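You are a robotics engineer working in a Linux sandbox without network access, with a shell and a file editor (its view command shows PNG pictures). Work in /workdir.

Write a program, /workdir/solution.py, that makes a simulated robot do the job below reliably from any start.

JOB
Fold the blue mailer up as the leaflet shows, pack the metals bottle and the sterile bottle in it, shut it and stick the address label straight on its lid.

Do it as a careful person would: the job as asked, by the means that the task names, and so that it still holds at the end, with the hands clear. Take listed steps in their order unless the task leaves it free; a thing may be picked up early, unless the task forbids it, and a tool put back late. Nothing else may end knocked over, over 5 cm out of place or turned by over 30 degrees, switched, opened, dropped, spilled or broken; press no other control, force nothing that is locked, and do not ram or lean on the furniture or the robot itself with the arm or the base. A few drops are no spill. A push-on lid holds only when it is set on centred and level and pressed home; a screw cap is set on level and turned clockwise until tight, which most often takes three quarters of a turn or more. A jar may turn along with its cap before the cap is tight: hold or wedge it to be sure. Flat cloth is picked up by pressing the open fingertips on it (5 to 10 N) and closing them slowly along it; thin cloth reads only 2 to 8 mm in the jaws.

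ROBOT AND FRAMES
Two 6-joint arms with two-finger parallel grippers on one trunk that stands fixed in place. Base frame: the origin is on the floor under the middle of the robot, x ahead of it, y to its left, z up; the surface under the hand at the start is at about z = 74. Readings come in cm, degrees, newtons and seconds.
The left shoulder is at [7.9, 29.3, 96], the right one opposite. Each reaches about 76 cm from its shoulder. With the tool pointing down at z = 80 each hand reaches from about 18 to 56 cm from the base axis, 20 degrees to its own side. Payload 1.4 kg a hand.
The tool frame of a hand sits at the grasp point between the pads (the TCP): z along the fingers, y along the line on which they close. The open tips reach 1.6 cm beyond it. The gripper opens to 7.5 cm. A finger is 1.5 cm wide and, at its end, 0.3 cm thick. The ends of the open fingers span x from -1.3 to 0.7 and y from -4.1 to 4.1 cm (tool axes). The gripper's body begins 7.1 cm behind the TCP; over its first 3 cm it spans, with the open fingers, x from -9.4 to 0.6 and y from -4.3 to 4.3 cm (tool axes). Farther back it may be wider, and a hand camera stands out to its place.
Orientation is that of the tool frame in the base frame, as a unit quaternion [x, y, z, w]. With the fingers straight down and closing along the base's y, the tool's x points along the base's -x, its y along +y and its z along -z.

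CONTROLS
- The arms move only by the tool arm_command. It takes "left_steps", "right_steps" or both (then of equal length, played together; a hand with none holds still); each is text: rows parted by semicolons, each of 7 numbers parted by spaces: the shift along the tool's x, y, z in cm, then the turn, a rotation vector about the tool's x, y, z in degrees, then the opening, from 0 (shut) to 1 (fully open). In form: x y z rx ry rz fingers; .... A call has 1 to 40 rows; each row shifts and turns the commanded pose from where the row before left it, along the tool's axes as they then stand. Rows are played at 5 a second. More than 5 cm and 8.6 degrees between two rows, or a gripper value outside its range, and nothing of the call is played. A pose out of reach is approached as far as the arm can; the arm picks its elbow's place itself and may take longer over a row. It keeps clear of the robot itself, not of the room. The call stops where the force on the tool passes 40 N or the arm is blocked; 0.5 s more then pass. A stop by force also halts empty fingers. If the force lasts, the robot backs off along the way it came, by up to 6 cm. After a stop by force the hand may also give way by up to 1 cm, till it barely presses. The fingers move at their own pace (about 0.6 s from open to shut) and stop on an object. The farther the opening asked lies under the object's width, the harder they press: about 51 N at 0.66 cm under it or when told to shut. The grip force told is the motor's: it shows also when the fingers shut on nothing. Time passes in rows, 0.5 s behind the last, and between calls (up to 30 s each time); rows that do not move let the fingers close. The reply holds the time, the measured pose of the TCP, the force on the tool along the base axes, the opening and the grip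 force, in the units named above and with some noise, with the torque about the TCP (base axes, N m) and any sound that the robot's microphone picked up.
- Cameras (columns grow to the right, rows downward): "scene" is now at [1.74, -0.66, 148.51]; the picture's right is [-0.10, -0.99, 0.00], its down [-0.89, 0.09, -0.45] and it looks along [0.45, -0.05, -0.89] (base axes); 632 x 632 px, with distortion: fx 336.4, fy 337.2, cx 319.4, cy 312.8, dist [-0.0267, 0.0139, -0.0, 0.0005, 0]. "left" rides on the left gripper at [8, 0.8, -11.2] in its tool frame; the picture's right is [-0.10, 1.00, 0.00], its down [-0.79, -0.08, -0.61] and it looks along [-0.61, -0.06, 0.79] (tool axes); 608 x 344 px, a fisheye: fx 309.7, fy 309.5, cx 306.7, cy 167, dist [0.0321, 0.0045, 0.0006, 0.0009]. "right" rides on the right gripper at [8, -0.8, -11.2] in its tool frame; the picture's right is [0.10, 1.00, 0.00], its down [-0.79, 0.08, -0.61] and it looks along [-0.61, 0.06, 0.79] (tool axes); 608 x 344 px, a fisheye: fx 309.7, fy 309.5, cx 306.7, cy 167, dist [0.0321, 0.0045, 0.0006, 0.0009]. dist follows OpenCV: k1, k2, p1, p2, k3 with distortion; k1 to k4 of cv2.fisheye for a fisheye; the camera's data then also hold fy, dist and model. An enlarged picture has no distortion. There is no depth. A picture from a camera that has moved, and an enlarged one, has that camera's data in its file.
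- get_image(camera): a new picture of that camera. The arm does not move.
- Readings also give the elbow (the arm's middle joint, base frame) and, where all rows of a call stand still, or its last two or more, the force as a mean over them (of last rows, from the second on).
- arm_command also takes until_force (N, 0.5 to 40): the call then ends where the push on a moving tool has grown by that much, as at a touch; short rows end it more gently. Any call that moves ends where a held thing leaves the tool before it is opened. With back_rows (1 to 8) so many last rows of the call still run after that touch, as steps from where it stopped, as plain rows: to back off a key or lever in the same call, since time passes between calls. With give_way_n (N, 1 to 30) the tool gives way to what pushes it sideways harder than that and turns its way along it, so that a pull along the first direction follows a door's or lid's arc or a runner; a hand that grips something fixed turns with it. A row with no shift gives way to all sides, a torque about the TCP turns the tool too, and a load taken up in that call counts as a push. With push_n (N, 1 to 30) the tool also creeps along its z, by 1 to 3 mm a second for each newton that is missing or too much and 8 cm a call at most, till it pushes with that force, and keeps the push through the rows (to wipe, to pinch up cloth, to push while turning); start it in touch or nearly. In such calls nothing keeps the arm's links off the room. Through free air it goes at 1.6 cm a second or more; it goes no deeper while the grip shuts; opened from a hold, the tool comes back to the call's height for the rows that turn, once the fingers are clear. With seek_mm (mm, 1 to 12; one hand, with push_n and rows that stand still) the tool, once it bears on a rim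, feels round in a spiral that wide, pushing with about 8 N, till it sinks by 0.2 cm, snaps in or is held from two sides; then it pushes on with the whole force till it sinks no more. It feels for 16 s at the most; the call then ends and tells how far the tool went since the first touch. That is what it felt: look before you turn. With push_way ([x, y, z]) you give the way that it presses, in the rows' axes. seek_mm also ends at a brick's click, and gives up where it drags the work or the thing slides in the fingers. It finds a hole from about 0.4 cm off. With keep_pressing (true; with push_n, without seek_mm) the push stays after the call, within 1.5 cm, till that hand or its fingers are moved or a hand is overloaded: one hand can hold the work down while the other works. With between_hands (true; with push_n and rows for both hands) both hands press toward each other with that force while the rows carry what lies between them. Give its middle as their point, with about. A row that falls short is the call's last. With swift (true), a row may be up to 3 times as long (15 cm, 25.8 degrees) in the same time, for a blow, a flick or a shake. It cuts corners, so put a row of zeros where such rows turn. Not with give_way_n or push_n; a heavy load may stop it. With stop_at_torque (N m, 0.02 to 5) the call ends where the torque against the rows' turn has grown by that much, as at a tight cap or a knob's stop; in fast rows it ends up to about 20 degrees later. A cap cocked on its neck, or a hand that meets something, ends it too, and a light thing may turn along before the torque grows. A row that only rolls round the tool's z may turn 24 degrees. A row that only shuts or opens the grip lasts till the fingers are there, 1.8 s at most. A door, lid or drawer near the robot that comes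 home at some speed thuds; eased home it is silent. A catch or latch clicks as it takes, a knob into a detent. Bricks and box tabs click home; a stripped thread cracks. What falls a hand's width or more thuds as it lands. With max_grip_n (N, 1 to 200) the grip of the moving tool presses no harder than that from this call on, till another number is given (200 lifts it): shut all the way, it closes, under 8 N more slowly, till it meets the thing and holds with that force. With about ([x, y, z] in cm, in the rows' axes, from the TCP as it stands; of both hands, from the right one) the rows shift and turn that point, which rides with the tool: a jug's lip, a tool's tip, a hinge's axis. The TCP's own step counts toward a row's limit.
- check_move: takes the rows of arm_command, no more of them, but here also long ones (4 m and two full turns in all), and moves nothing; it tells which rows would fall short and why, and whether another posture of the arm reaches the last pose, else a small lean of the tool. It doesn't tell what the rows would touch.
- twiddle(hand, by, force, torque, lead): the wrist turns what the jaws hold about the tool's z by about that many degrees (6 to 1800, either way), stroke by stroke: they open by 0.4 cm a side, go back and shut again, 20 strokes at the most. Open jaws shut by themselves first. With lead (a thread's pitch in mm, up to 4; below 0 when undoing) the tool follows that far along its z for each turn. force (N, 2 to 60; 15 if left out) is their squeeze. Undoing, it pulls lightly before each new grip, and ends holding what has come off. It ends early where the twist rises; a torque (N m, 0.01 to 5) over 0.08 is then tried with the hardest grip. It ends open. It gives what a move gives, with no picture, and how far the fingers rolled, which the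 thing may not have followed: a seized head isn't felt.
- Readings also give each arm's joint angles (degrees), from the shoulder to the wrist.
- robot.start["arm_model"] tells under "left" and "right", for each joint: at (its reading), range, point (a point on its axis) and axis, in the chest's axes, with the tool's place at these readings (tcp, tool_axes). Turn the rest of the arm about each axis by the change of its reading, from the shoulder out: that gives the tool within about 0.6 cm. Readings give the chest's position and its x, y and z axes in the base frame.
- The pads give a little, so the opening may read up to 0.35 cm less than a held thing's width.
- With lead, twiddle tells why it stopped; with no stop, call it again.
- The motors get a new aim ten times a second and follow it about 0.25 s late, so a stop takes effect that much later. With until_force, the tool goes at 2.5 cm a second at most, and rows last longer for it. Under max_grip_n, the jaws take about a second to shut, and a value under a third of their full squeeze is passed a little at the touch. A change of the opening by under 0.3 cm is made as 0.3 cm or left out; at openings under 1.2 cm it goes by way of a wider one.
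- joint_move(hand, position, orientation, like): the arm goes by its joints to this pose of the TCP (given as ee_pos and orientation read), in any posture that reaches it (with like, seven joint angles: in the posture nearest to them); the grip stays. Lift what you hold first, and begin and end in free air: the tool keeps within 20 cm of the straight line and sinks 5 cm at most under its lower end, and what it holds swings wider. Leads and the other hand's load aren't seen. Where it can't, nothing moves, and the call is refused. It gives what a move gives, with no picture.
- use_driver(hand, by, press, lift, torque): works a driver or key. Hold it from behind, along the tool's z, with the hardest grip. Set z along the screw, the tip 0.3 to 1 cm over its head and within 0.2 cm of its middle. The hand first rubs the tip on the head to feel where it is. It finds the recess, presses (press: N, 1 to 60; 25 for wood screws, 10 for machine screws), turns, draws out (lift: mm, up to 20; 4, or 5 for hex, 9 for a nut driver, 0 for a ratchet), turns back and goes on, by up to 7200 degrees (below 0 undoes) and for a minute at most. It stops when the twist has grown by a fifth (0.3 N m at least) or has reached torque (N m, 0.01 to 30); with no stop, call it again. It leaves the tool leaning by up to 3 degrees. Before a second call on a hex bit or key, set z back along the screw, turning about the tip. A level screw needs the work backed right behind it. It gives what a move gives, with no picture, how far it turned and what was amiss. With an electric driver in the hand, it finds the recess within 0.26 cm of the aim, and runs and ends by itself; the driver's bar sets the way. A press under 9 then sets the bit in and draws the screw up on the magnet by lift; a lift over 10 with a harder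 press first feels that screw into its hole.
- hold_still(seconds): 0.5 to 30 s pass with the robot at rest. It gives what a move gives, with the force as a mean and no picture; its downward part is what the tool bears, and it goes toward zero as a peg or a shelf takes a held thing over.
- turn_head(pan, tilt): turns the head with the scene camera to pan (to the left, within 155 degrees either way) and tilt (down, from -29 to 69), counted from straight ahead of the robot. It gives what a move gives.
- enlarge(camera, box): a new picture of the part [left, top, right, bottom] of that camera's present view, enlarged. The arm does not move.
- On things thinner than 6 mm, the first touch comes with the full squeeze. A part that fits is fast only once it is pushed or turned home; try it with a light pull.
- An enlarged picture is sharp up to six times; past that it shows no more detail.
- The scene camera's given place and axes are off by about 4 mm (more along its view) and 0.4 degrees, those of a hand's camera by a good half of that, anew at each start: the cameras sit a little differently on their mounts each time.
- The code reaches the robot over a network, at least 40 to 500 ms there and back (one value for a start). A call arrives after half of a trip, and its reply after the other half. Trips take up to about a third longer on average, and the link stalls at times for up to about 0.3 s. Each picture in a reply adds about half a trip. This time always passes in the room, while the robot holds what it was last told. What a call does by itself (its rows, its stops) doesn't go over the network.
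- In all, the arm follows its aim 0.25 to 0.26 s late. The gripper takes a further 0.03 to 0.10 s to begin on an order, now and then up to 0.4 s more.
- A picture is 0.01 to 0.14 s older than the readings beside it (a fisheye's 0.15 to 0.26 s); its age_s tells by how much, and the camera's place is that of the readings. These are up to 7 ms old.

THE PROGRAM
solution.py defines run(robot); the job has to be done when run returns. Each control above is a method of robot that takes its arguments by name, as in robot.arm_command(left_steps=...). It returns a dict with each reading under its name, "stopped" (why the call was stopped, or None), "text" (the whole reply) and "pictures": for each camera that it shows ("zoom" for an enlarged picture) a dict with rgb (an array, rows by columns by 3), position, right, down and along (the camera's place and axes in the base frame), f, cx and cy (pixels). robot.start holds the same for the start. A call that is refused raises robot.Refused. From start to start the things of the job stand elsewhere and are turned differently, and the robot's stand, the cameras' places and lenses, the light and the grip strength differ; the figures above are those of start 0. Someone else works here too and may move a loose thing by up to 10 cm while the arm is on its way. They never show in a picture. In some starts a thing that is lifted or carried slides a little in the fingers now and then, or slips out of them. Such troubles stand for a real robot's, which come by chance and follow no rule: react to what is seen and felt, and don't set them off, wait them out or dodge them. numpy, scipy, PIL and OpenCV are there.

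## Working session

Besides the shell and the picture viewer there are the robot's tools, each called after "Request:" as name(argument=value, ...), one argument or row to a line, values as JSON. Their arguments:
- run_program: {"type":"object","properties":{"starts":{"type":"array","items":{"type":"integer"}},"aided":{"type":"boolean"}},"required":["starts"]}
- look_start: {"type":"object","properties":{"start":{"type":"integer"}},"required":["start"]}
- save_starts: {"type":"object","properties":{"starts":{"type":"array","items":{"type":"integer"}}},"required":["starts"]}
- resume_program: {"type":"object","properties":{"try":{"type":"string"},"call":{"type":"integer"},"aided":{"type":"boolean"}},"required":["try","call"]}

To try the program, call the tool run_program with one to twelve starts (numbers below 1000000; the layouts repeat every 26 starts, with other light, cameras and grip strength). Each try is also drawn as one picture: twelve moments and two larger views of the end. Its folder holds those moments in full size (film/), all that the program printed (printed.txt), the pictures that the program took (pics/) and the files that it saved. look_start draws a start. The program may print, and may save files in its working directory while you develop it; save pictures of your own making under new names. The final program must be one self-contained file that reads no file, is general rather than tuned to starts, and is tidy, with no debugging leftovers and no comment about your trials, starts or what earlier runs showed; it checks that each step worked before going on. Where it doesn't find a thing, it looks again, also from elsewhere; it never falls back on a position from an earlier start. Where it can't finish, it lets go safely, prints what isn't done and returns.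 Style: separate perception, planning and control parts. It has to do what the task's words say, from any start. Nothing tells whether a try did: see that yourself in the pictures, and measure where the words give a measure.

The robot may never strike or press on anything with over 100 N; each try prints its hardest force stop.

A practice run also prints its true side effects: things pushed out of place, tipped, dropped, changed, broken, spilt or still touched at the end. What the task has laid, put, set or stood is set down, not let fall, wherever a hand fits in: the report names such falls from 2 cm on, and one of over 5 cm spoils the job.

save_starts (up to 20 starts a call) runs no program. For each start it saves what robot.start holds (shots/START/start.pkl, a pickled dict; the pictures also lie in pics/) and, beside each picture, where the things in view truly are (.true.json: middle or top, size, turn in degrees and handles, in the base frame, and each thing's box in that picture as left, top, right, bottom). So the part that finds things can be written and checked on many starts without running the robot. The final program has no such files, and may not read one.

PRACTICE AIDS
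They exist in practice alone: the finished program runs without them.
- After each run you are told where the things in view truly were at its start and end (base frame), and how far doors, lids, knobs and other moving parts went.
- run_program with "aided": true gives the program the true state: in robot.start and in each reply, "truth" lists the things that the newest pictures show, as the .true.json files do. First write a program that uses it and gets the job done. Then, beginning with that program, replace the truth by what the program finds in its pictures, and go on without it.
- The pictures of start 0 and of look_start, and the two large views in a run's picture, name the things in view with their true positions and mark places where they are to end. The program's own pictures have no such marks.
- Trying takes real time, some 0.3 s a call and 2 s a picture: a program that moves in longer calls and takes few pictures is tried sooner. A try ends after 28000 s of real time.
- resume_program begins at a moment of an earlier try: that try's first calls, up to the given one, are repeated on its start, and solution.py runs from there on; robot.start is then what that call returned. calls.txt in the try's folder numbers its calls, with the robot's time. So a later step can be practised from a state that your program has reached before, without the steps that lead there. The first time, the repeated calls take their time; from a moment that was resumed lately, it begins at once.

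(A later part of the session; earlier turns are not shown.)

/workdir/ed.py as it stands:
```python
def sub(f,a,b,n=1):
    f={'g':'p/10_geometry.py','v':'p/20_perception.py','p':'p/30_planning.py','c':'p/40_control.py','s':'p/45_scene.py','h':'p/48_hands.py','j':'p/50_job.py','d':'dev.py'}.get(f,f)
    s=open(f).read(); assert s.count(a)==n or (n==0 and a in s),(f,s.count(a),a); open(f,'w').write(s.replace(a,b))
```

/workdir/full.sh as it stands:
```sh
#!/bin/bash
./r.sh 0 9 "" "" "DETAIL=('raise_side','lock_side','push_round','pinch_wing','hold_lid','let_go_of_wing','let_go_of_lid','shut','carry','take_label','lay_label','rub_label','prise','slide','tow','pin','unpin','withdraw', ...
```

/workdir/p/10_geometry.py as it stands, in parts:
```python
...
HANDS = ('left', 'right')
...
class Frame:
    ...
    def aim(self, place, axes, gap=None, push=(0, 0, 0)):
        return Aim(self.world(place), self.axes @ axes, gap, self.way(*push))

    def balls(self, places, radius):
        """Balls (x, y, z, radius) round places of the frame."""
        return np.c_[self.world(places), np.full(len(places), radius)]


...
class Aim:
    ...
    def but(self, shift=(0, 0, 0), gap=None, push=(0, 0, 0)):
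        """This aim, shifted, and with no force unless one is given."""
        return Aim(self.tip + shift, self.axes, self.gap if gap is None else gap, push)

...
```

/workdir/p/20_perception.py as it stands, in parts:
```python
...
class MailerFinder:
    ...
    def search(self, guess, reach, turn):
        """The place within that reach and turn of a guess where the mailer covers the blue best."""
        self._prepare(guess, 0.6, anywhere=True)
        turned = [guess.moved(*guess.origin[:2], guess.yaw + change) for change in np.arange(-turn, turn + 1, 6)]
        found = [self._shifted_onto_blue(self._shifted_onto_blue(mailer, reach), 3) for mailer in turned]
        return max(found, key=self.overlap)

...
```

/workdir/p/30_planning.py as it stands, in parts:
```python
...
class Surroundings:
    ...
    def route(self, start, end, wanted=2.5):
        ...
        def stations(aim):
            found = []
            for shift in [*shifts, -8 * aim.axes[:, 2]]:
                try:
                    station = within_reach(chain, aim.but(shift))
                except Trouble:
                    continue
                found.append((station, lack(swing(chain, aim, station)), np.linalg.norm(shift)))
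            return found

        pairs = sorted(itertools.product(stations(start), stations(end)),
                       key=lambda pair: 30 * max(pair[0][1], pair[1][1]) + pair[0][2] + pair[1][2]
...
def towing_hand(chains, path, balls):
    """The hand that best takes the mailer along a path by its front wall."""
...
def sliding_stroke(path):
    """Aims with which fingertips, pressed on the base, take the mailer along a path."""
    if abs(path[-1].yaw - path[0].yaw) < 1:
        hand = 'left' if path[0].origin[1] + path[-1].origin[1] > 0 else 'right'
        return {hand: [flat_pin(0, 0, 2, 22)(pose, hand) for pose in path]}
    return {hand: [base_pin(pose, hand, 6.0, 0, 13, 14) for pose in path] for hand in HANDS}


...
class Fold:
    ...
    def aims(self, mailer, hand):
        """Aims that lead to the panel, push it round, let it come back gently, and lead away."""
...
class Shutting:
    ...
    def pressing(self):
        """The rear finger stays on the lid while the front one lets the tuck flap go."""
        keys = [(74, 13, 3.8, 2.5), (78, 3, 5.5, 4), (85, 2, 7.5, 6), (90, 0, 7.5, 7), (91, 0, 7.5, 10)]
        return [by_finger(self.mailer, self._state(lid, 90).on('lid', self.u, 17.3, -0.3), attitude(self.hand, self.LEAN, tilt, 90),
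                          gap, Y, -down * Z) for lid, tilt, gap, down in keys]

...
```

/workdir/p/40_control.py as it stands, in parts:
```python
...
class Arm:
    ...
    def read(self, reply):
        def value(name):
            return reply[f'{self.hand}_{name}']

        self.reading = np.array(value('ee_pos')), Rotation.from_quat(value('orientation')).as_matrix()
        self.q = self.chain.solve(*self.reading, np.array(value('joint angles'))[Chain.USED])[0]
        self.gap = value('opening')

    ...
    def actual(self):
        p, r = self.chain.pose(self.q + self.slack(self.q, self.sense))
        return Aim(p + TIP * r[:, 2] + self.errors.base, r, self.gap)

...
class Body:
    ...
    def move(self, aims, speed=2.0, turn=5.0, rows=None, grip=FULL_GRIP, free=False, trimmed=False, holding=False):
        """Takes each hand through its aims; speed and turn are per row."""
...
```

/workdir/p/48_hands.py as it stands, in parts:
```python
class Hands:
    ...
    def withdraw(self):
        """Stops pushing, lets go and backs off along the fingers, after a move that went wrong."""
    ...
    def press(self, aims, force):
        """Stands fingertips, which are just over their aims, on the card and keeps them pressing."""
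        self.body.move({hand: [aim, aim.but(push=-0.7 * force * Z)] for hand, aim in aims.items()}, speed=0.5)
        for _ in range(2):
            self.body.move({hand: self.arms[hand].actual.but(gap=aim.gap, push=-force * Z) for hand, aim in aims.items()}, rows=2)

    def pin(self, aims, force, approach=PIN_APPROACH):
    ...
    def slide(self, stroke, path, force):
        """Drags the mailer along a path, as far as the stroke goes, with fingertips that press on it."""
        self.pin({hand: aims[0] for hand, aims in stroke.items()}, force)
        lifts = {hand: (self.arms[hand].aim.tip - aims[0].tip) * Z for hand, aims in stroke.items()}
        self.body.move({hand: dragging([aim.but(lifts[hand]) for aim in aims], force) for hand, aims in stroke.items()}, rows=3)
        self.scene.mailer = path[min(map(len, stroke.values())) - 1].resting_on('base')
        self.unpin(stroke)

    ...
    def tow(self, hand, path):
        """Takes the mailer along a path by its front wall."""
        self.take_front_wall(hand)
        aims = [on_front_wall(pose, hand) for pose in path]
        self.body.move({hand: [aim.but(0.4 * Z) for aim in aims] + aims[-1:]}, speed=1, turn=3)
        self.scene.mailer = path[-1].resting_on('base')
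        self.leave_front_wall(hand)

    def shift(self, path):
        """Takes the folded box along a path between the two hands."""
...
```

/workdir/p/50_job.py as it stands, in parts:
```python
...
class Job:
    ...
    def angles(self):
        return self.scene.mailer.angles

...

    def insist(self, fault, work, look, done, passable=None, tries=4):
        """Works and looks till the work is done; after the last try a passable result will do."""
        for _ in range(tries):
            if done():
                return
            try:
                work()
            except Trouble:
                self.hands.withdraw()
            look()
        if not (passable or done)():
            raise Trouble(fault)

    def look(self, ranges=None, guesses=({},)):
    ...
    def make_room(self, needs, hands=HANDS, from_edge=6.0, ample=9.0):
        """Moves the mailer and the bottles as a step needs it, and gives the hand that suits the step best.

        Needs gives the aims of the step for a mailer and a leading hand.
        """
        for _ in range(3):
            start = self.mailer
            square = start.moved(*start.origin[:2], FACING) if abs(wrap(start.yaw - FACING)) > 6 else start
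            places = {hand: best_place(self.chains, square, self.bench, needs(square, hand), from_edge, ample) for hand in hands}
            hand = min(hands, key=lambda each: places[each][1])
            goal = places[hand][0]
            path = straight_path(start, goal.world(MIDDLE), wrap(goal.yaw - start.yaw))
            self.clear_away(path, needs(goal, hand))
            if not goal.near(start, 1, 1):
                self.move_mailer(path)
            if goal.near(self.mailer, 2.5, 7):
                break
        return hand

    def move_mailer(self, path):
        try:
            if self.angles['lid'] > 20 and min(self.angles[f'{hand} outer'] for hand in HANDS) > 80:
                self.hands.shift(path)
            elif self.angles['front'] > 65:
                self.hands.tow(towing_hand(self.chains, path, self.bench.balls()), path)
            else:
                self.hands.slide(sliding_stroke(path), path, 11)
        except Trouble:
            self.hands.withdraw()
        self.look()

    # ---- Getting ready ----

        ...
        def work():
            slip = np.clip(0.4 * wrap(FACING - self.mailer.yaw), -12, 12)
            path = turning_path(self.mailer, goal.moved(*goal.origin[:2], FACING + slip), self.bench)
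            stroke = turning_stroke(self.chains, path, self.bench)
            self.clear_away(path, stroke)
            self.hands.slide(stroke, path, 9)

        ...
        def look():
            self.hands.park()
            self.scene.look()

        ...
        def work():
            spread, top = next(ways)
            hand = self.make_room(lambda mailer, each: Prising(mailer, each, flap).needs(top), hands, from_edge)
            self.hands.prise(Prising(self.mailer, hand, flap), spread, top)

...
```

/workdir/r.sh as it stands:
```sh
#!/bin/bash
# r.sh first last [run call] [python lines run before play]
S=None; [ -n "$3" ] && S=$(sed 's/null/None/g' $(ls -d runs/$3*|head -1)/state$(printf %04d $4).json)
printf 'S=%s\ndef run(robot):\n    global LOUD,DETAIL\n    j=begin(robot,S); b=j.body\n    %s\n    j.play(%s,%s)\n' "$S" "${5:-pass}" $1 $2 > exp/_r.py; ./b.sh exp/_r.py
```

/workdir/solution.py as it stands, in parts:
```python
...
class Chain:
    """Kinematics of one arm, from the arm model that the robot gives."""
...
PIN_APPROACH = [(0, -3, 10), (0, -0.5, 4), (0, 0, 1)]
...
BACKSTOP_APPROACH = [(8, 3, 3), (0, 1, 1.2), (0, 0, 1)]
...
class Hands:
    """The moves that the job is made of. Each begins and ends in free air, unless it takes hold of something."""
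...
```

```bash
cd /workdir && grep -n -B7 -A3 "STOP 831\|STOP 843" runs/120_start9/log.txt | cut -c1-230 | head -30; grep -h -B6 -A2 "STOP 747" runs/138_start209/log.txt | cut -c1-200; echo; for f in runs/144_start*/log.txt; do awk '/^== 8/{f=1} f&&/push \[ *-?0\. +-?0\. +-(16|11)/{print; n++} n>=3{exit}' $f | sed 's/.*aim//' | sed 's/trim \[[^]]*\]//' | cut -c1-170 | sed -n '1p;3p'; done
```

```text
1478-   826  | [-0.  -0.9] -3 back=90? front=90 LBE=90? LFE=90? LI=86 LW=100 LO=90? LT=93 lid=12 RBE=90? RFE=90 RI=94 RW=92 RO=90 RT=85 tuck=50
1479-       aim [26. -6. 17.] push [0. 0. 0.] q [ 28.   4. 113.  44.  77.  -1.] lag [-0.7 -0.7  0.5 -0.6 -0.9 -0.7] trim [ 0.  0.  0.  0. -0.  0.] off 0.5 1 12
1480- look#827 (38.0 14.3 -94)d[-0.1  0.3]-1 ov0.96 LW=100(92)
1481-   828  R[10.5  8.9  5.1]5.0/0 <59 F[ 2. -3.  2.] | [0.3 0.1] 1 back=90 front=90 LBE=90? LFE=90? LI=86? LW=100 LO=90? LT=93 lid=12 RBE=90? RFE=90 RI=94 RW=92 RO=90 RT=85 tuck=50
1482-       aim [10.2  9.   5.4] push [0. 0. 0.] q [22. 53. 93. -5. 39. 44.] lag [-0.1  0.1 -0.3 -0.9 -0.8  0.4] trim [ 0.  0.  0.  0. -0.  0.] off 0.8 1 17
1483-   830  R[2.2 6.  3.2]5.0/0 <59 F[-1.  3. -3.] | [ 0.3 -0.1] 0 back=90 front=90 LBE=90? LFE=90? LI=86 LW=100 LO=90? LT=93? lid=12 RBE=90? RFE=90 RI=94 RW=92 RO=90 RT=85 tuck=50
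1484-       aim [2.2 6.  3.4] push [0. 0. 0.] q [ 33.  59.  89. -16.  46.  56.] lag [-0.2 -0.1  0.2 -0.8 -0.6 -0.1] trim [ 0.  0.  0.  0. -0.  0.] off 1.9 3 8
1485:  STOP 831 stopped in row 7 (right hand): the arm was blocked (hand on something outside); the commanded pose is now the 
1486-   831  R[1.6 6.4 4.2]5.0/0 <62 F[ 1. -0.  3.] | [ 0.3 -0.2] 0 back=90 front=90 LBE=90? LFE=90? LI=86 LW=100 LO=90? LT=93? lid=12 RBE=90? RFE=90 RI=94 RW=92 RO=90 RT=85 tuck=50
1487-       aim [2.2 6.  2.4] push [  0.   0. -16.] q [ 32.  60.  90. -18.  45.  56.] lag [-0.1  1.3  0.4  1.   0.9  0.3] trim [ 0.  0.  0.  0. -0.  0.] off 13.0 22 7
1488-  !pin#827-831: stopped in row 7 (right hand): the arm was blocked (hand on something outside); 
--
1499-   837  | [0.3 0.1] 0 back=90? front=90? LBE=90? LFE=90? LI=86 LW=100 LO=90 LT=93 lid=12 RBE=90? RFE=90 RI=94 RW=92 RO=90 RT=85 tuck=50
1500-       aim [22. -0. 17.] push [0. 0. 0.] q [ 21.   2. 126.  20.  44. -49.] lag [-0.7 -0.3  0.5 -0.8 -1.1 -0.7] trim [ 0.  0.  0.  0. -0.  0.] off 0.4 2 10
1501- side#839 lid=12(12) tuck=50(39)
1502-   840  R[10.5  9.   5. ]5.2/0 <59 F[ 2. -3.  3.] | [0.3 0.1] 0 back=90 front=90 LBE=90? LFE=90? LI=86? LW=100 LO=90? LT=93 lid=12 RBE=90? RFE=90 RI=94 RW=92 RO=90 RT=85 tuck=50
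1503-       aim [10.2  9.   5.4] push [0. 0. 0.] q [ 22.  51.  98. -10.  40.  47.] lag [ 0.  -0.2  0.  -0.8 -0.6  0.1] trim [ 0.  0.  0.  0. -0.  0.] off 0.7 1 25
1504-   842  R[2.5 5.9 3.2]5.2/0 <60 F[-2.  5. -3.] | [ 0.3 -0.1] -1 back=90 front=90 LBE=90? LFE=90? LI=86 LW=100 LO=90? LT=93? lid=12 RBE=90? RFE=90 RI=94 RW=92 RO=90 RT=85 tuck=50
1505-       aim [2.3 6.  3.4] push [0. 0. 0.] q [ 33.  57.  94. -20.  47.  58.] lag [ 0.1  0.  -0.4 -0.3 -0.1 -0.1] trim [ 0.  0.  0.  0. -0.  0.] off 2.1 3 8
1506:  STOP 843 stopped in row 7 (right hand): the arm was blocked (hand on something outside); the commanded pose is now the 
1507-   843  R[1.8 6.5 4.3]5.2/0 <62 F[ 2. -0.  3.] | [ 0.3 -0.1] -1 back=90 front=90 LBE=90? LFE=90? LI=86 LW=100 LO=90? LT=93? lid=12 RBE=90? RFE=90 RI=94 RW=92 RO=90 RT=85 tuck=50
1508-       aim [2.3 6.  2.4] push [  0.   0. -16.] q [ 33.  58.  94. -22.  47.  59.] lag [ 0.1  1.5 -0.   1.5  0.9 -0.7] trim [ 0.  0.  0.  0. -0.  0.] off 13.1 23 7
1509-  !pin#839-843: stopped in row 7 (right hand): the arm was blocked (hand on something outside); 
   744  R[10.3  9.1  5.4]5.0/0 <60 F[ 1. -3.  1.] | [-0.2  0.2] 0 lid=35 tuck=45
   746  R[2.2 6.  3.5]5.0/0 <60 F[-0.  9. -3.] | [-0.3 -0.2] -1 lid=35 tuck=45?
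  STOP 747 stopped in row 6 (right hand): the arm was blocked (hand on something outside); the commanded pose is now the 
   747  R[1.8 6.4 3.9]5.0/0 <62 F[1. 0. 3.] | [-0.3 -0.2] -1 lid=35 tuck=45?
  !pin#743-747: stopped in row 6 (right hand): the arm was blocked (hand on something outside); 

 [2.2 6.  2.4] push [  0.    0.  -11.2] q [20. 61. 84.  1. 38. 35.] lag [ 0.1  0.   0.5 -0.3  0.  -0.1]  off 8.6 15 5
 [2.1 6.2 2.9] push [  0.   0. -16.] q [20. 62. 84.  2. 38. 36.] lag [ 0.1 -0.   0.  -0.1  0.1 -0.2]  off 9.7 16 2
 [-2.2  6.   2.4] push [  0.    0.  -11.2] q [14. 60. 86.  6. 33. 31.] lag [ 0.2 -0.   0.1  0.2  0.5  0.6]  off 8.3 14 5
 [-2.1  6.2  2.8] push [  0.   0. -16.] q [14. 60. 85.  7. 33. 31.] lag [ 0.1 -0.1  0.5 -1.   0.2  0.6]  off 9.3 14 2
 [2.3 6.  2.4] push [  0.    0.  -11.2] q [23. 71. 65. 13. 38. 44.] lag [0.1 0.6 0.  0.6 0.1 0.7]  off 9.9 15 5
 [2.2 6.6 3.4] push [  0.   0. -16.] q [23. 71. 65. 13. 39. 45.] lag [-0.1  0.1 -0.1  0.1 -0.1 -0.5]  off 10.0 18 2
 [2.2 6.  2.4] push [  0.    0.  -11.2] q [16. 68. 69. 20. 35. 25.] lag [-0.   0.6 -0.1 -0.3  0.2  0.5]  off 9.0 14 5
 [2.1 6.1 3.3] push [  0.   0. -16.] q [16. 68. 69. 20. 35. 25.] lag [ 0.   0.  -0.   0.1  0.3  0. ]  off 8.7 15 2
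 [2.2 6.  2.4] push [  0.    0.  -11.2] q [23. 63. 82. -1. 41. 41.] lag [-0.  -0.   0.8 -0.5  0.5  1. ]  off 9.3 15 6
 [2.  6.4 3.1] push [  0.   0. -16.] q [23. 63. 81.  0. 42. 41.] lag [-0.2 -0.1  0.4 -0.7  0.   0.2]  off 11.1 19 2
 [2.2 6.  2.4] push [  0.    0.  -11.2] q [11. 62. 81. 14. 32. 27.] lag [ 0.1  0.   0.7  0.3 -1.  -0.3]  off 8.0 14 5
 [2.4 6.9 2.7] push [  0.   0. -16.] q [11. 62. 81. 14. 32. 27.] lag [-0.1 -0.   0.2 -0.4  0.   0. ]  off 8.6 13 2
 [2.2 6.  2.4] push [  0.    0.  -11.2] q [24. 67. 72.  8. 39. 33.] lag [-0.1  0.2  0.   0.1 -0.3 -0. ]  off 9.2 15 5
 [2.2 6.3 2.9] push [  0.   0. -16.] q [24. 67. 72.  8. 39. 34.] lag [-0.1  0.2 -0.3  0.4  0.1 -0.4]  off 9.1 16 2
 [2.3 6.  2.4] push [  0.    0.  -11.2] q [22. 63. 81. -3. 39. 44.] lag [-0.  -0.3  1.   0.   0.1  0.6]  off 9.3 15 6
 [1.9 6.3 2.8] push [  0.   0. -16.] q [22. 63. 80. -2. 39. 44.] lag [ 0.1 -0.   0.3 -0.6 -0.1  0.2]  off 11.1 17 2
 [2.2 6.  2.4] push [  0.    0.  -11.2] q [24. 75. 54. 18. 38. 35.] lag [-0.1  0.   0.7  0.1 -0.   1.2]  off 10.1 15 5
 [2.2 6.5 3.1] push [  0.   0. -16.] q [24. 75. 54. 18. 38. 36.] lag [-0.2 -0.1  0.4 -0.4  0.1  0.1]  off 9.6 15 2
 [-2.2  6.   2.4] push [  0.    0.  -11.2] q [ 6. 67. 71. 28. 30. 18.] lag [ 0.1  0.4  0.   1.  -0.1  0.2]  off 8.0 13 5
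 [-2.2  6.5  3. ] push [  0.   0. -16.] q [ 6. 67. 71. 28. 31. 19.] lag [ 0.1  0.   0.1 -0.1 -0.1 -0.2]  off 9.7 17 2
 [2.2 6.  2.4] push [  0.    0.  -11.2] q [18. 64. 79.  4. 37. 37.] lag [-0.   0.2  0.2  0.4 -0.1  0.5]  off 8.8 14 5
 [2.1 6.5 2.9] push [  0.   0. -16.] q [18. 64. 79.  4. 37. 38.] lag [-0.1  0.1  0.1 -0.3 -0.3 -0.6]  off 9.5 18 2
```

```bash
cd /workdir && python - <<'E'
import glob,re,numpy as np
ok=[];bad=[]
for f in glob.glob('runs/1[2-4]*/log.txt'):
    L=open(f).read().split('\n'); stop=None
    for i,l in enumerate(L):
        m=re.search(r'STOP (\d+) (.*)',l)
        if m: stop=(i,m[2])
        m=re.search(r'aim (\[.*?\]) push (\[.*?\]).* off ([\d.]+) (\d+) (\d+)',l)
        if m:
            r=(float(m[3]),int(m[4]),int(m[5]),m[1],m[2],f[5:-8])
            if stop and i-stop[0]<=3:
                if 'blocked' in stop[1]: bad.append(r+(stop[1][15:17],'outside' in stop[1] or '(ha' in stop[1]))
            else: ok.append(r)
print('ok: largest position leads'); [print(r) for r in sorted(ok)[::-1][:14]]
print('ok: largest angles'); [print(r) for r in sorted(ok,key=lambda r:-r[1])[:8]]
print('blocked'); [print(r) for r in sorted(bad)]
E
grep -n "most_press" p/*.py
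```

```text
ok: largest position leads
(23.1, 34, 3, '[ 0.  -3.5 10.4]', '[0. 0. 0.]', '128_start107')
(23.0, 39, 3, '[-0.   2.  15.4]', '[0. 0. 0.]', '128_start107')
(14.7, 9, 19, '[26.7 -7.  17. ]', '[0. 0. 0.]', '144_start240')
(14.6, 9, 13, '[15.1 -5.  14.2]', '[0. 0. 0.]', '144_start240')
(13.8, 81, 29, '[26.5 -5.7 17. ]', '[0. 0. 0.]', '130_start124')
(13.1, 26, 3, '[ 0.  -3.5 10.4]', '[0. 0. 0.]', '128_start107')
(13.1, 25, 3, '[-0.   2.  15.4]', '[0. 0. 0.]', '128_start107')
(13.0, 28, 40, '[16.7  4.3  1. ]', '[-0.2 -4.5 -9. ]', '130_start133')
(12.8, 25, 22, '[-11.    5.8   2.4]', '[  0.   0. -24.]', '130_start119')
(12.7, 25, 22, '[-11.    5.8   2.4]', '[  0.   0. -24.]', '141_start230')
(12.7, 24, 21, '[-11.    5.8   2.4]', '[  0.   0. -24.]', '141_start231')
(12.6, 28, 32, '[-15.6  12.4   0.5]', '[ 4.4  1.  -9. ]', '120_start15')
(12.6, 24, 22, '[-11.    5.8   2.4]', '[  0.   0. -24.]', '127_start108')
(12.5, 25, 21, '[-11.    5.8   2.4]', '[  0.   0. -24.]', '141_start223')
ok: largest angles
(13.8, 81, 29, '[26.5 -5.7 17. ]', '[0. 0. 0.]', '130_start124')
(23.0, 39, 3, '[-0.   2.  15.4]', '[0. 0. 0.]', '128_start107')
(23.1, 34, 3, '[ 0.  -3.5 10.4]', '[0. 0. 0.]', '128_start107')
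(9.1, 31, 6, '[10.  -1.   2.2]', '[  0.   0. -12.]', '127_start109')
(8.5, 30, 6, '[ 9.9 -1.   2.1]', '[  0.   0. -12.]', '127_start109')
(8.1, 29, 6, '[ 9.8 -1.   2.1]', '[  0.   0. -12.]', '127_start109')
(7.4, 28, 6, '[ 9.7 -1.   2. ]', '[  0.   0. -12.]', '127_start109')
(13.0, 28, 40, '[16.7  4.3  1. ]', '[-0.2 -4.5 -9. ]', '130_start133')
blocked
(2.6, 4, 5, '[-6.   0.1  0.7]', '[ -0.2   5.  -10. ]', '127_start109', '5 ', True)
(3.9, 6, 5, '[6.  0.2 1. ]', '[  0.1   5.  -10. ]', '120_start1', '5 ', True)
(10.6, 20, 5, '[ 5.9 -1.1  0.9]', '[ -0.7  -5.  -10. ]', '127_start109', '5 ', True)
(11.1, 21, 5, '[-5.9 -1.2  0.9]', '[  0.7  -5.  -10. ]', '120_start1', '5 ', True)
(13.0, 22, 7, '[2.2 6.  2.4]', '[  0.   0. -16.]', '120_start9', '7 ', True)
(13.0, 23, 22, '[-11.    5.8   2.4]', '[  0.   0. -24.]', '144_start235', '22', False)
(13.0, 24, 22, '[-11.    5.8   2.4]', '[  0.   0. -24.]', '124_start6', '22', False)
(13.0, 24, 22, '[-11.    5.8   2.4]', '[  0.   0. -24.]', '144_start236', '22', False)
(13.0, 24, 22, '[-11.    5.8   2.4]', '[  0.   0. -24.]', '144_start239', '22', False)
(13.0, 24, 22, '[11.   5.8  2.4]', '[  0.   0. -24.]', '130_start125', '22', False)
(13.0, 24, 22, '[11.   5.8  2.4]', '[  0.   0. -24.]', '141_start229', '22', False)
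(13.0, 25, 22, '[-11.    5.8   2.4]', '[  0.   0. -24.]', '127_start114', '22', False)
(13.1, 23, 7, '[2.3 6.  2.4]', '[  0.   0. -16.]', '120_start9', '7 ', True)
(13.1, 25, 21, '[-11.    5.8   2.4]', '[  0.   0. -24.]', '144_start240', '21', False)
(13.2, 24, 21, '[-11.    5.8   2.4]', '[  0.   0. -24.]', '130_start127', '21', False)
(13.2, 24, 22, '[-11.    5.8   2.4]', '[  0.   0. -24.]', '124_start11', '22', False)
(13.2, 25, 21, '[11.   5.8  2.4]', '[  0.   0. -24.]', '144_start243', '21', False)
(13.2, 25, 22, '[-11.    5.8   2.4]', '[  0.   0. -24.]', '132_start214', '22', False)
(13.3, 24, 22, '[-11.    5.8   2.4]', '[  0.   0. -24.]', '144_start242', '22', False)
(13.3, 24, 22, '[11.   5.8  2.4]', '[  0.   0. -24.]', '144_start234', '22', False)
(13.3, 25, 22, '[-11.    5.8   2.4]', '[  0.   0. -24.]', '130_start126', '22', False)
(13.3, 25, 22, '[11.   5.8  2.4]', '[  0.   0. -24.]', '132_start216', '22', False)
(13.4, 24, 22, '[11.   5.8  2.4]', '[  0.   0. -24.]', '120_start1', '22', False)
(13.4, 25, 22, '[-11.    5.8   2.4]', '[  0.   0. -24.]', '144_start241', '22', False)
(13.5, 24, 22, '[-11.    5.8   2.4]', '[  0.   0. -24.]', '144_start232', '22', False)
(13.6, 25, 22, '[-11.    5.8   2.4]', '[  0.   0. -24.]', '120_start9', '22', False)
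(13.6, 25, 22, '[-11.    5.8   2.4]', '[  0.   0. -24.]', '132_start209', '22', False)
(13.7, 26, 22, '[-11.    5.8   2.4]', '[  0.   0. -24.]', '127_start112', '22', False)
(13.9, 24, 22, '[-11.    5.8   2.4]', '[  0.   0. -24.]', '124_start24', '22', False)
p/10_geometry.py:319:    def most_press(self, aim):
p/30_planning.py:228:            total += sum(max(0, -aim.push[2] - chains[hand].most_press(aim)) for aim in aims if aim.push[2] < -15)
```

```bash
cd /workdir && cat > e147.py <<'E'
exec(open('ed.py').read())
sub('h','''        """Stands fingertips, which are just over their aims, on the card and keeps them pressing."""
        self.body.move({hand: [aim, aim.but(push=-0.7 * force * Z)] for hand, aim in aims.items()}, speed=0.5)
        for _ in range(2):
            self.body.move({hand: self.arms[hand].actual.but(gap=aim.gap, push=-force * Z) for hand, aim in aims.items()}, rows=2)
''','''        """Stands fingertips, which are just over their aims, on the card and keeps them pressing; after a stop, less hard."""
        def bear(push, rows):
            for _ in range(2):
                self.body.move({hand: self.arms[hand].actual.but(gap=aim.gap, push=-push * Z) for hand, aim in aims.items()},
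                               rows=rows)

        try:
            self.body.move({hand: [aim, aim.but(push=-0.7 * force * Z)] for hand, aim in aims.items()}, speed=0.5)
            bear(force, 2)
        except Stopped:
            bear(0.65 * force, 5)
''')
sub('j','''    def insist(self, fault, work, look, done, passable=None, tries=4):''','''    def attempt(self, action, *arguments):
        """Tells whether an action went through; if it didn't, the hands have backed off."""
        try:
            action(*arguments)
        except Trouble:
            self.hands.withdraw()
            return False
        return True

    def insist(self, fault, work, look, done, passable=None, tries=4):''')
sub('j','''            try:
                work()
            except Trouble:
                self.hands.withdraw()
            look()
        if not (passable''','''            self.attempt(work)
            if not self.attempt(look):
                look()
        if not (passable''')
sub('j','''        try:
            if self.angles['lid'] > 20 and min(self.angles[f'{hand} outer'] for hand in HANDS) > 80:
                self.hands.shift(path)
            elif self.angles['front'] > 65:
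                self.hands.tow(towing_hand(self.chains, path, self.bench.balls()), path)
            else:
                self.hands.slide(sliding_stroke(path), path, 11)
        except Trouble:
            self.hands.withdraw()
        self.look()
''','''        if self.angles['lid'] > 20 and min(self.angles[f'{hand} outer'] for hand in HANDS) > 80:
            self.hands.shift(path)
        elif self.angles['front'] > 65:
            self.hands.tow(towing_hand(self.chains, path, self.bench.balls()), path)
        else:
            self.hands.slide(sliding_stroke(path), path, 11)
''')
sub('j','''                self.move_mailer(path)
''','''                self.attempt(self.move_mailer, path)
                self.look()
''')
E
python e147.py; awk 'length>132{print FILENAME": "FNR": "length}' p/*.py
for f in runs/14[14]_start*/log.txt; do echo "$(echo $f | cut -d/ -f2): shuts $(grep -c '^ shut#\|!shut' $f) prise $(grep -c '^ prise#\|!prise' $f) lock $(grep -c '^ lock_side' $f) round $(grep -c '^ push_round' $f) pinch $(grep -c '^ pinch_wing' $f) carry $(grep -c '^ carry' $f) !: $(grep '^  !' $f | cut -d'#' -f1 | tr -d ' \n') $(grep -B1 -A6 'passed its limit' $f | grep -m1 -o 'push \[[^]]*\]')"; done
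```

```text
141_start220: shuts 0 prise 6 lock 0 round 0 pinch 0 carry 0 !:  
141_start221: shuts 1 prise 5 lock 2 round 8 pinch 2 carry 4 !:  
141_start222: shuts 1 prise 5 lock 2 round 8 pinch 2 carry 5 !:  
141_start223: shuts 1 prise 5 lock 2 round 9 pinch 2 carry 3 !:  
141_start224: shuts 1 prise 5 lock 2 round 8 pinch 2 carry 4 !: !set_aside!set_aside!raise_side 
141_start225: shuts 2 prise 6 lock 2 round 8 pinch 2 carry 5 !:  push [  0.   0. -24.]
141_start226: shuts 1 prise 4 lock 2 round 8 pinch 2 carry 5 !: !push_round!raise_side push [0. 0. 0.]
141_start227: shuts 1 prise 5 lock 2 round 8 pinch 2 carry 5 !:  
141_start228: shuts 1 prise 5 lock 2 round 8 pinch 2 carry 4 !: !raise_side!set_aside!set_aside 
141_start229: shuts 1 prise 5 lock 2 round 8 pinch 2 carry 4 !:  
141_start230: shuts 1 prise 5 lock 2 round 8 pinch 2 carry 4 !: !slide push [  0.   0. -11.]
141_start231: shuts 1 prise 5 lock 2 round 8 pinch 2 carry 3 !: !slide push [ 0.  0. -9.]
144_start232: shuts 1 prise 4 lock 2 round 8 pinch 2 carry 3 !: !set_aside!set_aside 
144_start233: shuts 1 prise 4 lock 2 round 9 pinch 2 carry 5 !:  
144_start234: shuts 1 prise 4 lock 2 round 9 pinch 2 carry 4 !:  
144_start235: shuts 1 prise 5 lock 2 round 8 pinch 4 carry 5 !: !set_aside!set_aside!set_aside!set_aside!set_aside!set_aside!set_aside!set_aside!set_aside!set_aside!set_aside!set_aside 
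144_start236: shuts 1 prise 4 lock 2 round 8 pinch 2 carry 4 !: !raise_side 
144_start237: shuts 1 prise 4 lock 2 round 8 pinch 2 carry 5 !:  
144_start238: shuts 0 prise 0 lock 0 round 0 pinch 0 carry 0 !: !calibrate!calibrate!calibrate 
144_start239: shuts 1 prise 5 lock 2 round 8 pinch 2 carry 5 !: !slide push [ 0.  0. -9.]
144_start240: shuts 1 prise 5 lock 2 round 8 pinch 2 carry 5 !:  
144_start241: shuts 1 prise 5 lock 2 round 8 pinch 2 carry 4 !:  
144_start242: shuts 1 prise 5 lock 2 round 8 pinch 2 carry 3 !:  
144_start243: shuts 1 prise 5 lock 2 round 8 pinch 2 carry 3 !: !raise_side 
```

```bash
cd /workdir && ./full.sh && cat >> solution.py <<'E'

_pin=Hands.pin
def provoked(s,aims,force,approach=PIN_APPROACH):
    if approach is BACKSTOP_APPROACH: Chain.MOST_LEAD=16
    try: return _pin(s,aims,force,approach)
    finally: Chain.MOST_LEAD=11.0
Hands.pin=provoked
E
python -m py_compile solution.py
```

```text
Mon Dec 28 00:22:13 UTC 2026
```

Request:
run_program(
  starts=[247,255,256,257,258,259,260,261,262,263,264,265],
  aided=true,
)

```text
start 247: the program ran to its end; ended at 1637 s after 742 calls; force stops 0; side effects: none; picture: runs/147_start247/film.png
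truly, at the start (base frame, cm): blue mailer middle [38.0, -8.0, 74.1], turned -113.0 degrees; metals bottle middle [52.8, 17.8, 75.7], turned 162.0 degrees; blue mailer inside top [38.4, -8.1, 74.2], turned -113.0 degrees; sterile bottle middle [41.1, 19.8, 75.7], turned 123.0 degrees; address label middle [41.7, -36.9, 81.5], turned -80.0 degrees; blue mailer right outer wall middle [33.2, -19.1, 74.1], turned to 0.0 degrees (shut 90.0, open 0.0); blue mailer right wall top middle [32.2, -21.6, 74.1], turned to 0.0 degrees (shut 90.0, open 0.0); blue mailer right back ear middle [40.4, -21.7, 74.1], turned to 0.0 degrees (shut 90.0, open 0.0); blue mailer right inner wall middle [31.1, -24.1, 74.1], turned to 0.0 degrees (shut 90.0, open 0.0); blue mailer right front ear middle [26.4, -15.6, 74.1], turned to -0.0 degrees (shut 90.0, open 0.0); blue mailer back wall middle [45.2, -11.1, 74.1], turned to -0.0 degrees (shut 90.0, open 0.0); blue mailer front wall middle [30.9, -4.9, 74.1], turned to 0.0 degrees (shut 90.0, open 0.0); blue mailer right lid wing middle [48.2, -23.9, 74.1], turned to 0.0 degrees (shut 90.0, open 0.0); blue mailer lid middle [52.3, -14.1, 74.1], turned to -0.0 degrees (shut 90.0, open 0.0); label feeder middle [46.0, -36.1, 77.7], turned -80.0 degrees; blue mailer left outer wall middle [42.8, 3.1, 74.1], turned to 0.0 degrees (shut 90.0, open 0.0)
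truly, at the end (base frame, cm): blue mailer middle [41.2, 10.5, 74.1], turned -91.0 degrees; metals bottle middle [41.6, 7.5, 75.9], turned -89.0 degrees; sterile bottle middle [41.5, 13.0, 75.9], turned 91.0 degrees; address label middle [41.7, 8.6, 79.0], turned -92.0 degrees; blue mailer right wall top middle [41.0, 1.1, 79.1], turned to 85.6 degrees (shut 90.0, open 0.0); blue mailer right front ear middle [38.0, 1.2, 76.5], turned to 89.5 degrees (shut 90.0, open 0.0); blue mailer left wall top middle [41.3, 19.8, 79.1], turned to 87.7 degrees (shut 90.0, open 0.0); blue mailer right outer wall middle [41.0, 0.9, 76.6], turned to 89.5 degrees (shut 90.0, open 0.0); blue mailer right inner wall middle [41.0, 1.4, 76.7], turned to 93.5 degrees (shut 90.0, open 0.0); blue mailer left front ear middle [38.3, 19.9, 76.5], turned to 89.5 degrees (shut 90.0, open 0.0); blue mailer right lid wing middle [40.9, 2.0, 77.1], turned to 100.2 degrees (shut 90.0, open 0.0); blue mailer left outer wall middle [41.3, 20.1, 76.6], turned to 89.5 degrees (shut 90.0, open 0.0); blue mailer left inner wall middle [41.3, 19.6, 76.7], turned to 91.5 degrees (shut 90.0, open 0.0); blue mailer left lid wing middle [41.2, 19.1, 77.1], turned to 93.2 degrees (shut 90.0, open 0.0); blue mailer right back ear middle [44.0, 1.1, 76.4], turned to 89.5 degrees (shut 90.0, open 0.0); label feeder middle [45.9, -36.1, 77.7], turned -80.0 degrees
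truly, parts that move: blue mailer right outer wall turns from 90 (shut) to 0 (open) degrees: 0 at the start, -0.1 to 90.6 on the way, 89.5 at the end; blue mailer right wall top turns from 90 (shut) to 0 (open) degrees: 0 at the start, 0 to 87.6 on the way, 85.6 at the end; blue mailer right back ear turns from 90 (shut) to 0 (open) degrees: 0 at the start, -30.9 to 149.6 on the way, 89.5 at the end; blue mailer right inner wall turns from 90 (shut) to 0 (open) degrees: 0 at the start, 0 to 124.6 on the way, 93.5 at the end; blue mailer right front ear turns from 90 (shut) to 0 (open) degrees: -0 at the start, -74.6 to 155.4 on the way, 89.5 at the end; blue mailer back wall turns from 90 (shut) to 0 (open) degrees: -0 at the start, -0.2 to 154.6 on the way, 91.1 at the end; blue mailer front wall turns from 90 (shut) to 0 (open) degrees: 0 at the start, 0 to 162.6 on the way, 89.3 at the end; blue mailer right lid wing turns from 90 (shut) to 0 (open) degrees: 0 at the start, 0 to 172 on the way, 100.2 at the end
THROUGH #742

start 255: the program ran to its end; ended at 1260 s after 627 calls; force stops 0; side effects: none; picture: runs/147_start255/film.png
truly, at the start (base frame, cm): blue mailer middle [44.4, -6.4, 74.1], turned -120.0 degrees; metals bottle middle [52.7, 25.0, 75.7], turned 52.0 degrees; blue mailer inside top [44.8, -6.6, 74.2], turned -120.0 degrees; sterile bottle middle [58.2, 11.1, 75.8], turned -153.0 degrees; address label middle [59.7, -35.7, 81.5], turned -54.0 degrees; blue mailer right front ear middle [32.0, -12.7, 74.1], turned to -0.0 degrees (shut 90.0, open 0.0); blue mailer left front ear middle [43.6, 7.5, 74.1], turned to -0.0 degrees (shut 90.0, open 0.0); blue mailer right outer wall middle [38.4, -16.9, 74.1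], turned to -0.0 degrees (shut 90.0, open 0.0); blue mailer right wall top middle [37.1, -19.3, 74.1], turned to 0.0 degrees (shut 90.0, open 0.0); blue mailer right inner wall middle [35.7, -21.6, 74.1], turned to 0.0 degrees (shut 90.0, open 0.0); blue mailer front wall middle [37.7, -2.6, 74.1], turned to -0.0 degrees (shut 90.0, open 0.0); blue mailer right back ear middle [45.3, -20.3, 74.1], turned to 0.0 degrees (shut 90.0, open 0.0); blue mailer left outer wall middle [50.5, 4.1, 74.1], turned to -0.0 degrees (shut 90.0, open 0.0); blue mailer left wall top middle [51.8, 6.5, 74.1], turned to -0.0 degrees (shut 90.0, open 0.0); blue mailer left inner wall middle [53.1, 8.8, 74.1], turned to -0.0 degrees (shut 90.0, open 0.0); blue mailer back wall middle [51.2, -10.3, 74.1], turned to -0.0 degrees (shut 90.0, open 0.0)
truly, at the end (base frame, cm): blue mailer middle [41.3, 1.5, 74.1], turned -88.0 degrees; metals bottle middle [42.2, 4.0, 75.9], turned 93.0 degrees; sterile bottle middle [41.8, -1.3, 75.9], turned -87.0 degrees; address label middle [41.6, -0.9, 79.0], turned -88.0 degrees; blue mailer left wall top middle [41.0, 10.9, 79.1], turned to 83.8 degrees (shut 90.0, open 0.0); blue mailer right wall top middle [41.7, -7.9, 79.1], turned to 94.0 degrees (shut 90.0, open 0.0); blue mailer right front ear middle [38.6, -8.0, 76.5], turned to 89.5 degrees (shut 90.0, open 0.0); blue mailer left front ear middle [37.9, 10.7, 76.5], turned to 89.5 degrees (shut 90.0, open 0.0); blue mailer left outer wall middle [41.0, 11.1, 76.6], turned to 89.5 degrees (shut 90.0, open 0.0); blue mailer right outer wall middle [41.7, -8.1, 76.6], turned to 89.5 degrees (shut 90.0, open 0.0); blue mailer left inner wall middle [41.0, 10.6, 76.7], turned to 95.4 degrees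 (shut 90.0, open 0.0); blue mailer right lid wing middle [41.5, -7.2, 77.1], turned to 91.5 degrees (shut 90.0, open 0.0); blue mailer right inner wall middle [41.6, -7.6, 76.6], turned to 85.2 degrees (shut 90.0, open 0.0); blue mailer left lid wing middle [40.9, 9.8, 77.1], turned to 103.1 degrees (shut 90.0, open 0.0); blue mailer lid middle [41.3, 1.5, 78.9], turned to 91.2 degrees (shut 90.0, open 0.0); blue mailer front wall middle [36.0, 1.3, 76.6], turned to 89.3 degrees (shut 90.0, open 0.0)
truly, parts that move: blue mailer right front ear turns from 90 (shut) to 0 (open) degrees: -0 at the start, -44.7 to 153.6 on the way, 89.5 at the end; blue mailer left front ear turns from 90 (shut) to 0 (open) degrees: -0 at the start, -44.7 to 148.2 on the way, 89.5 at the end; blue mailer right outer wall turns from 90 (shut) to 0 (open) degrees: -0 at the start, -5.1 to 90.5 on the way, 89.5 at the end; blue mailer right wall top turns from 90 (shut) to 0 (open) degrees: 0 at the start, -1.2 to 104.2 on the way, 94 at the end; blue mailer right inner wall turns from 90 (shut) to 0 (open) degrees: 0 at the start, 0 to 110.1 on the way, 85.2 at the end; blue mailer front wall turns from 90 (shut) to 0 (open) degrees: -0 at the start, -0 to 153.6 on the way, 89.3 at the end; blue mailer right back ear turns from 90 (shut) to 0 (open) degrees: 0 at the start, -33.6 to 144.5 on the way, 89.5 at the end; blue mailer left outer wall turns from 90 (shut) to 0 (open) degrees: -0 at the start, -0 to 90.6 on the way, 89.5 at the end
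THROUGH #627

start 256: the program ran to its end; ended at 1538 s after 716 calls; force stops 0; side effects: none; picture: runs/147_start256/film.png
truly, at the start (base frame, cm): blue mailer middle [42.8, 7.7, 74.1], turned -20.0 degrees; metals bottle middle [45.0, 44.8, 75.7], turned -160.0 degrees; blue mailer inside top [43.0, 8.1, 74.2], turned -20.0 degrees; sterile bottle middle [55.1, 44.4, 75.7], turned 169.0 degrees; address label middle [48.0, -22.9, 81.5], turned -72.0 degrees; label feeder middle [52.0, -21.5, 77.7], turned -72.0 degrees; blue mailer left lid wing middle [38.4, 26.1, 74.1], turned to 0.0 degrees (shut 90.0, open 0.0); blue mailer left back ear middle [34.6, 19.0, 74.1], turned to 0.0 degrees (shut 90.0, open 0.0)
truly, at the end (base frame, cm): blue mailer middle [41.0, -3.0, 74.1], turned -93.0 degrees; address label middle [41.1, -5.2, 79.1], turned -92.0 degrees; blue mailer right wall top middle [40.6, -12.4, 79.1], turned to 88.4 degrees (shut 90.0, open 0.0); blue mailer left wall top middle [41.5, 6.3, 79.1], turned to 86.6 degrees (shut 90.0, open 0.0); blue mailer right front ear middle [37.6, -12.2, 76.5], turned to 89.5 degrees (shut 90.0, open 0.0); blue mailer left front ear middle [38.5, 6.5, 76.5], turned to 89.5 degrees (shut 90.0, open 0.0); blue mailer right outer wall middle [40.6, -12.6, 76.6], turned to 89.5 degrees (shut 90.0, open 0.0); blue mailer right lid wing middle [40.5, -11.7, 77.0], turned to 90.7 degrees (shut 90.0, open 0.0); blue mailer right inner wall middle [40.6, -12.1, 76.7], turned to 90.8 degrees (shut 90.0, open 0.0); blue mailer left outer wall middle [41.5, 6.6, 76.6], turned to 89.5 degrees (shut 90.0, open 0.0); blue mailer left inner wall middle [41.5, 6.1, 76.7], turned to 92.5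 degrees (shut 90.0, open 0.0); blue mailer left lid wing middle [41.3, 5.3, 77.1], turned to 103.1 degrees (shut 90.0, open 0.0); label feeder middle [52.0, -21.5, 77.7], turned -72.0 degrees; blue mailer lid middle [41.1, -3.0, 78.9], turned to 91.3 degrees (shut 90.0, open 0.0); blue mailer front wall middle [35.7, -2.8, 76.6], turned to 89.3 degrees (shut 90.0, open 0.0); blue mailer tuck flap middle [35.9, -2.8, 76.5], turned to 88.2 degrees (shut 90.0, open 0.0)
truly, parts that move: blue mailer left lid wing turns from 90 (shut) to 0 (open) degrees: 0 at the start, -0.9 to 172 on the way, 103.1 at the end; blue mailer left back ear turns from 90 (shut) to 0 (open) degrees: 0 at the start, -36.5 to 143.9 on the way, 89.5 at the end; blue mailer left inner wall turns from 90 (shut) to 0 (open) degrees: 0 at the start, 0 to 127.3 on the way, 92.5 at the end; blue mailer left wall top turns from 90 (shut) to 0 (open) degrees: 0 at the start, 0 to 89.2 on the way, 86.6 at the end; blue mailer tuck flap turns from 90 (shut) to 0 (open) degrees: -0 at the start, -1.3 to 121.4 on the way, 88.2 at the end; blue mailer left outer wall turns from 90 (shut) to 0 (open) degrees: -0 at the start, -7.4 to 90.6 on the way, 89.5 at the end; blue mailer lid turns from 90 (shut) to 0 (open) degrees: -0 at the start, -7 to 91.3 on the way, 91.3 at the end; blue mailer back wall turns from 90 (shut) to 0 (open) degrees: -0 at the start, -0.1 to 156.2 on the way, 91 at the end
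THROUGH #716

start 257: the program ran to its end; ended at 1502 s after 675 calls; force stops 1, the hardest at 40 N; side effects: none; picture: runs/147_start257/film.png
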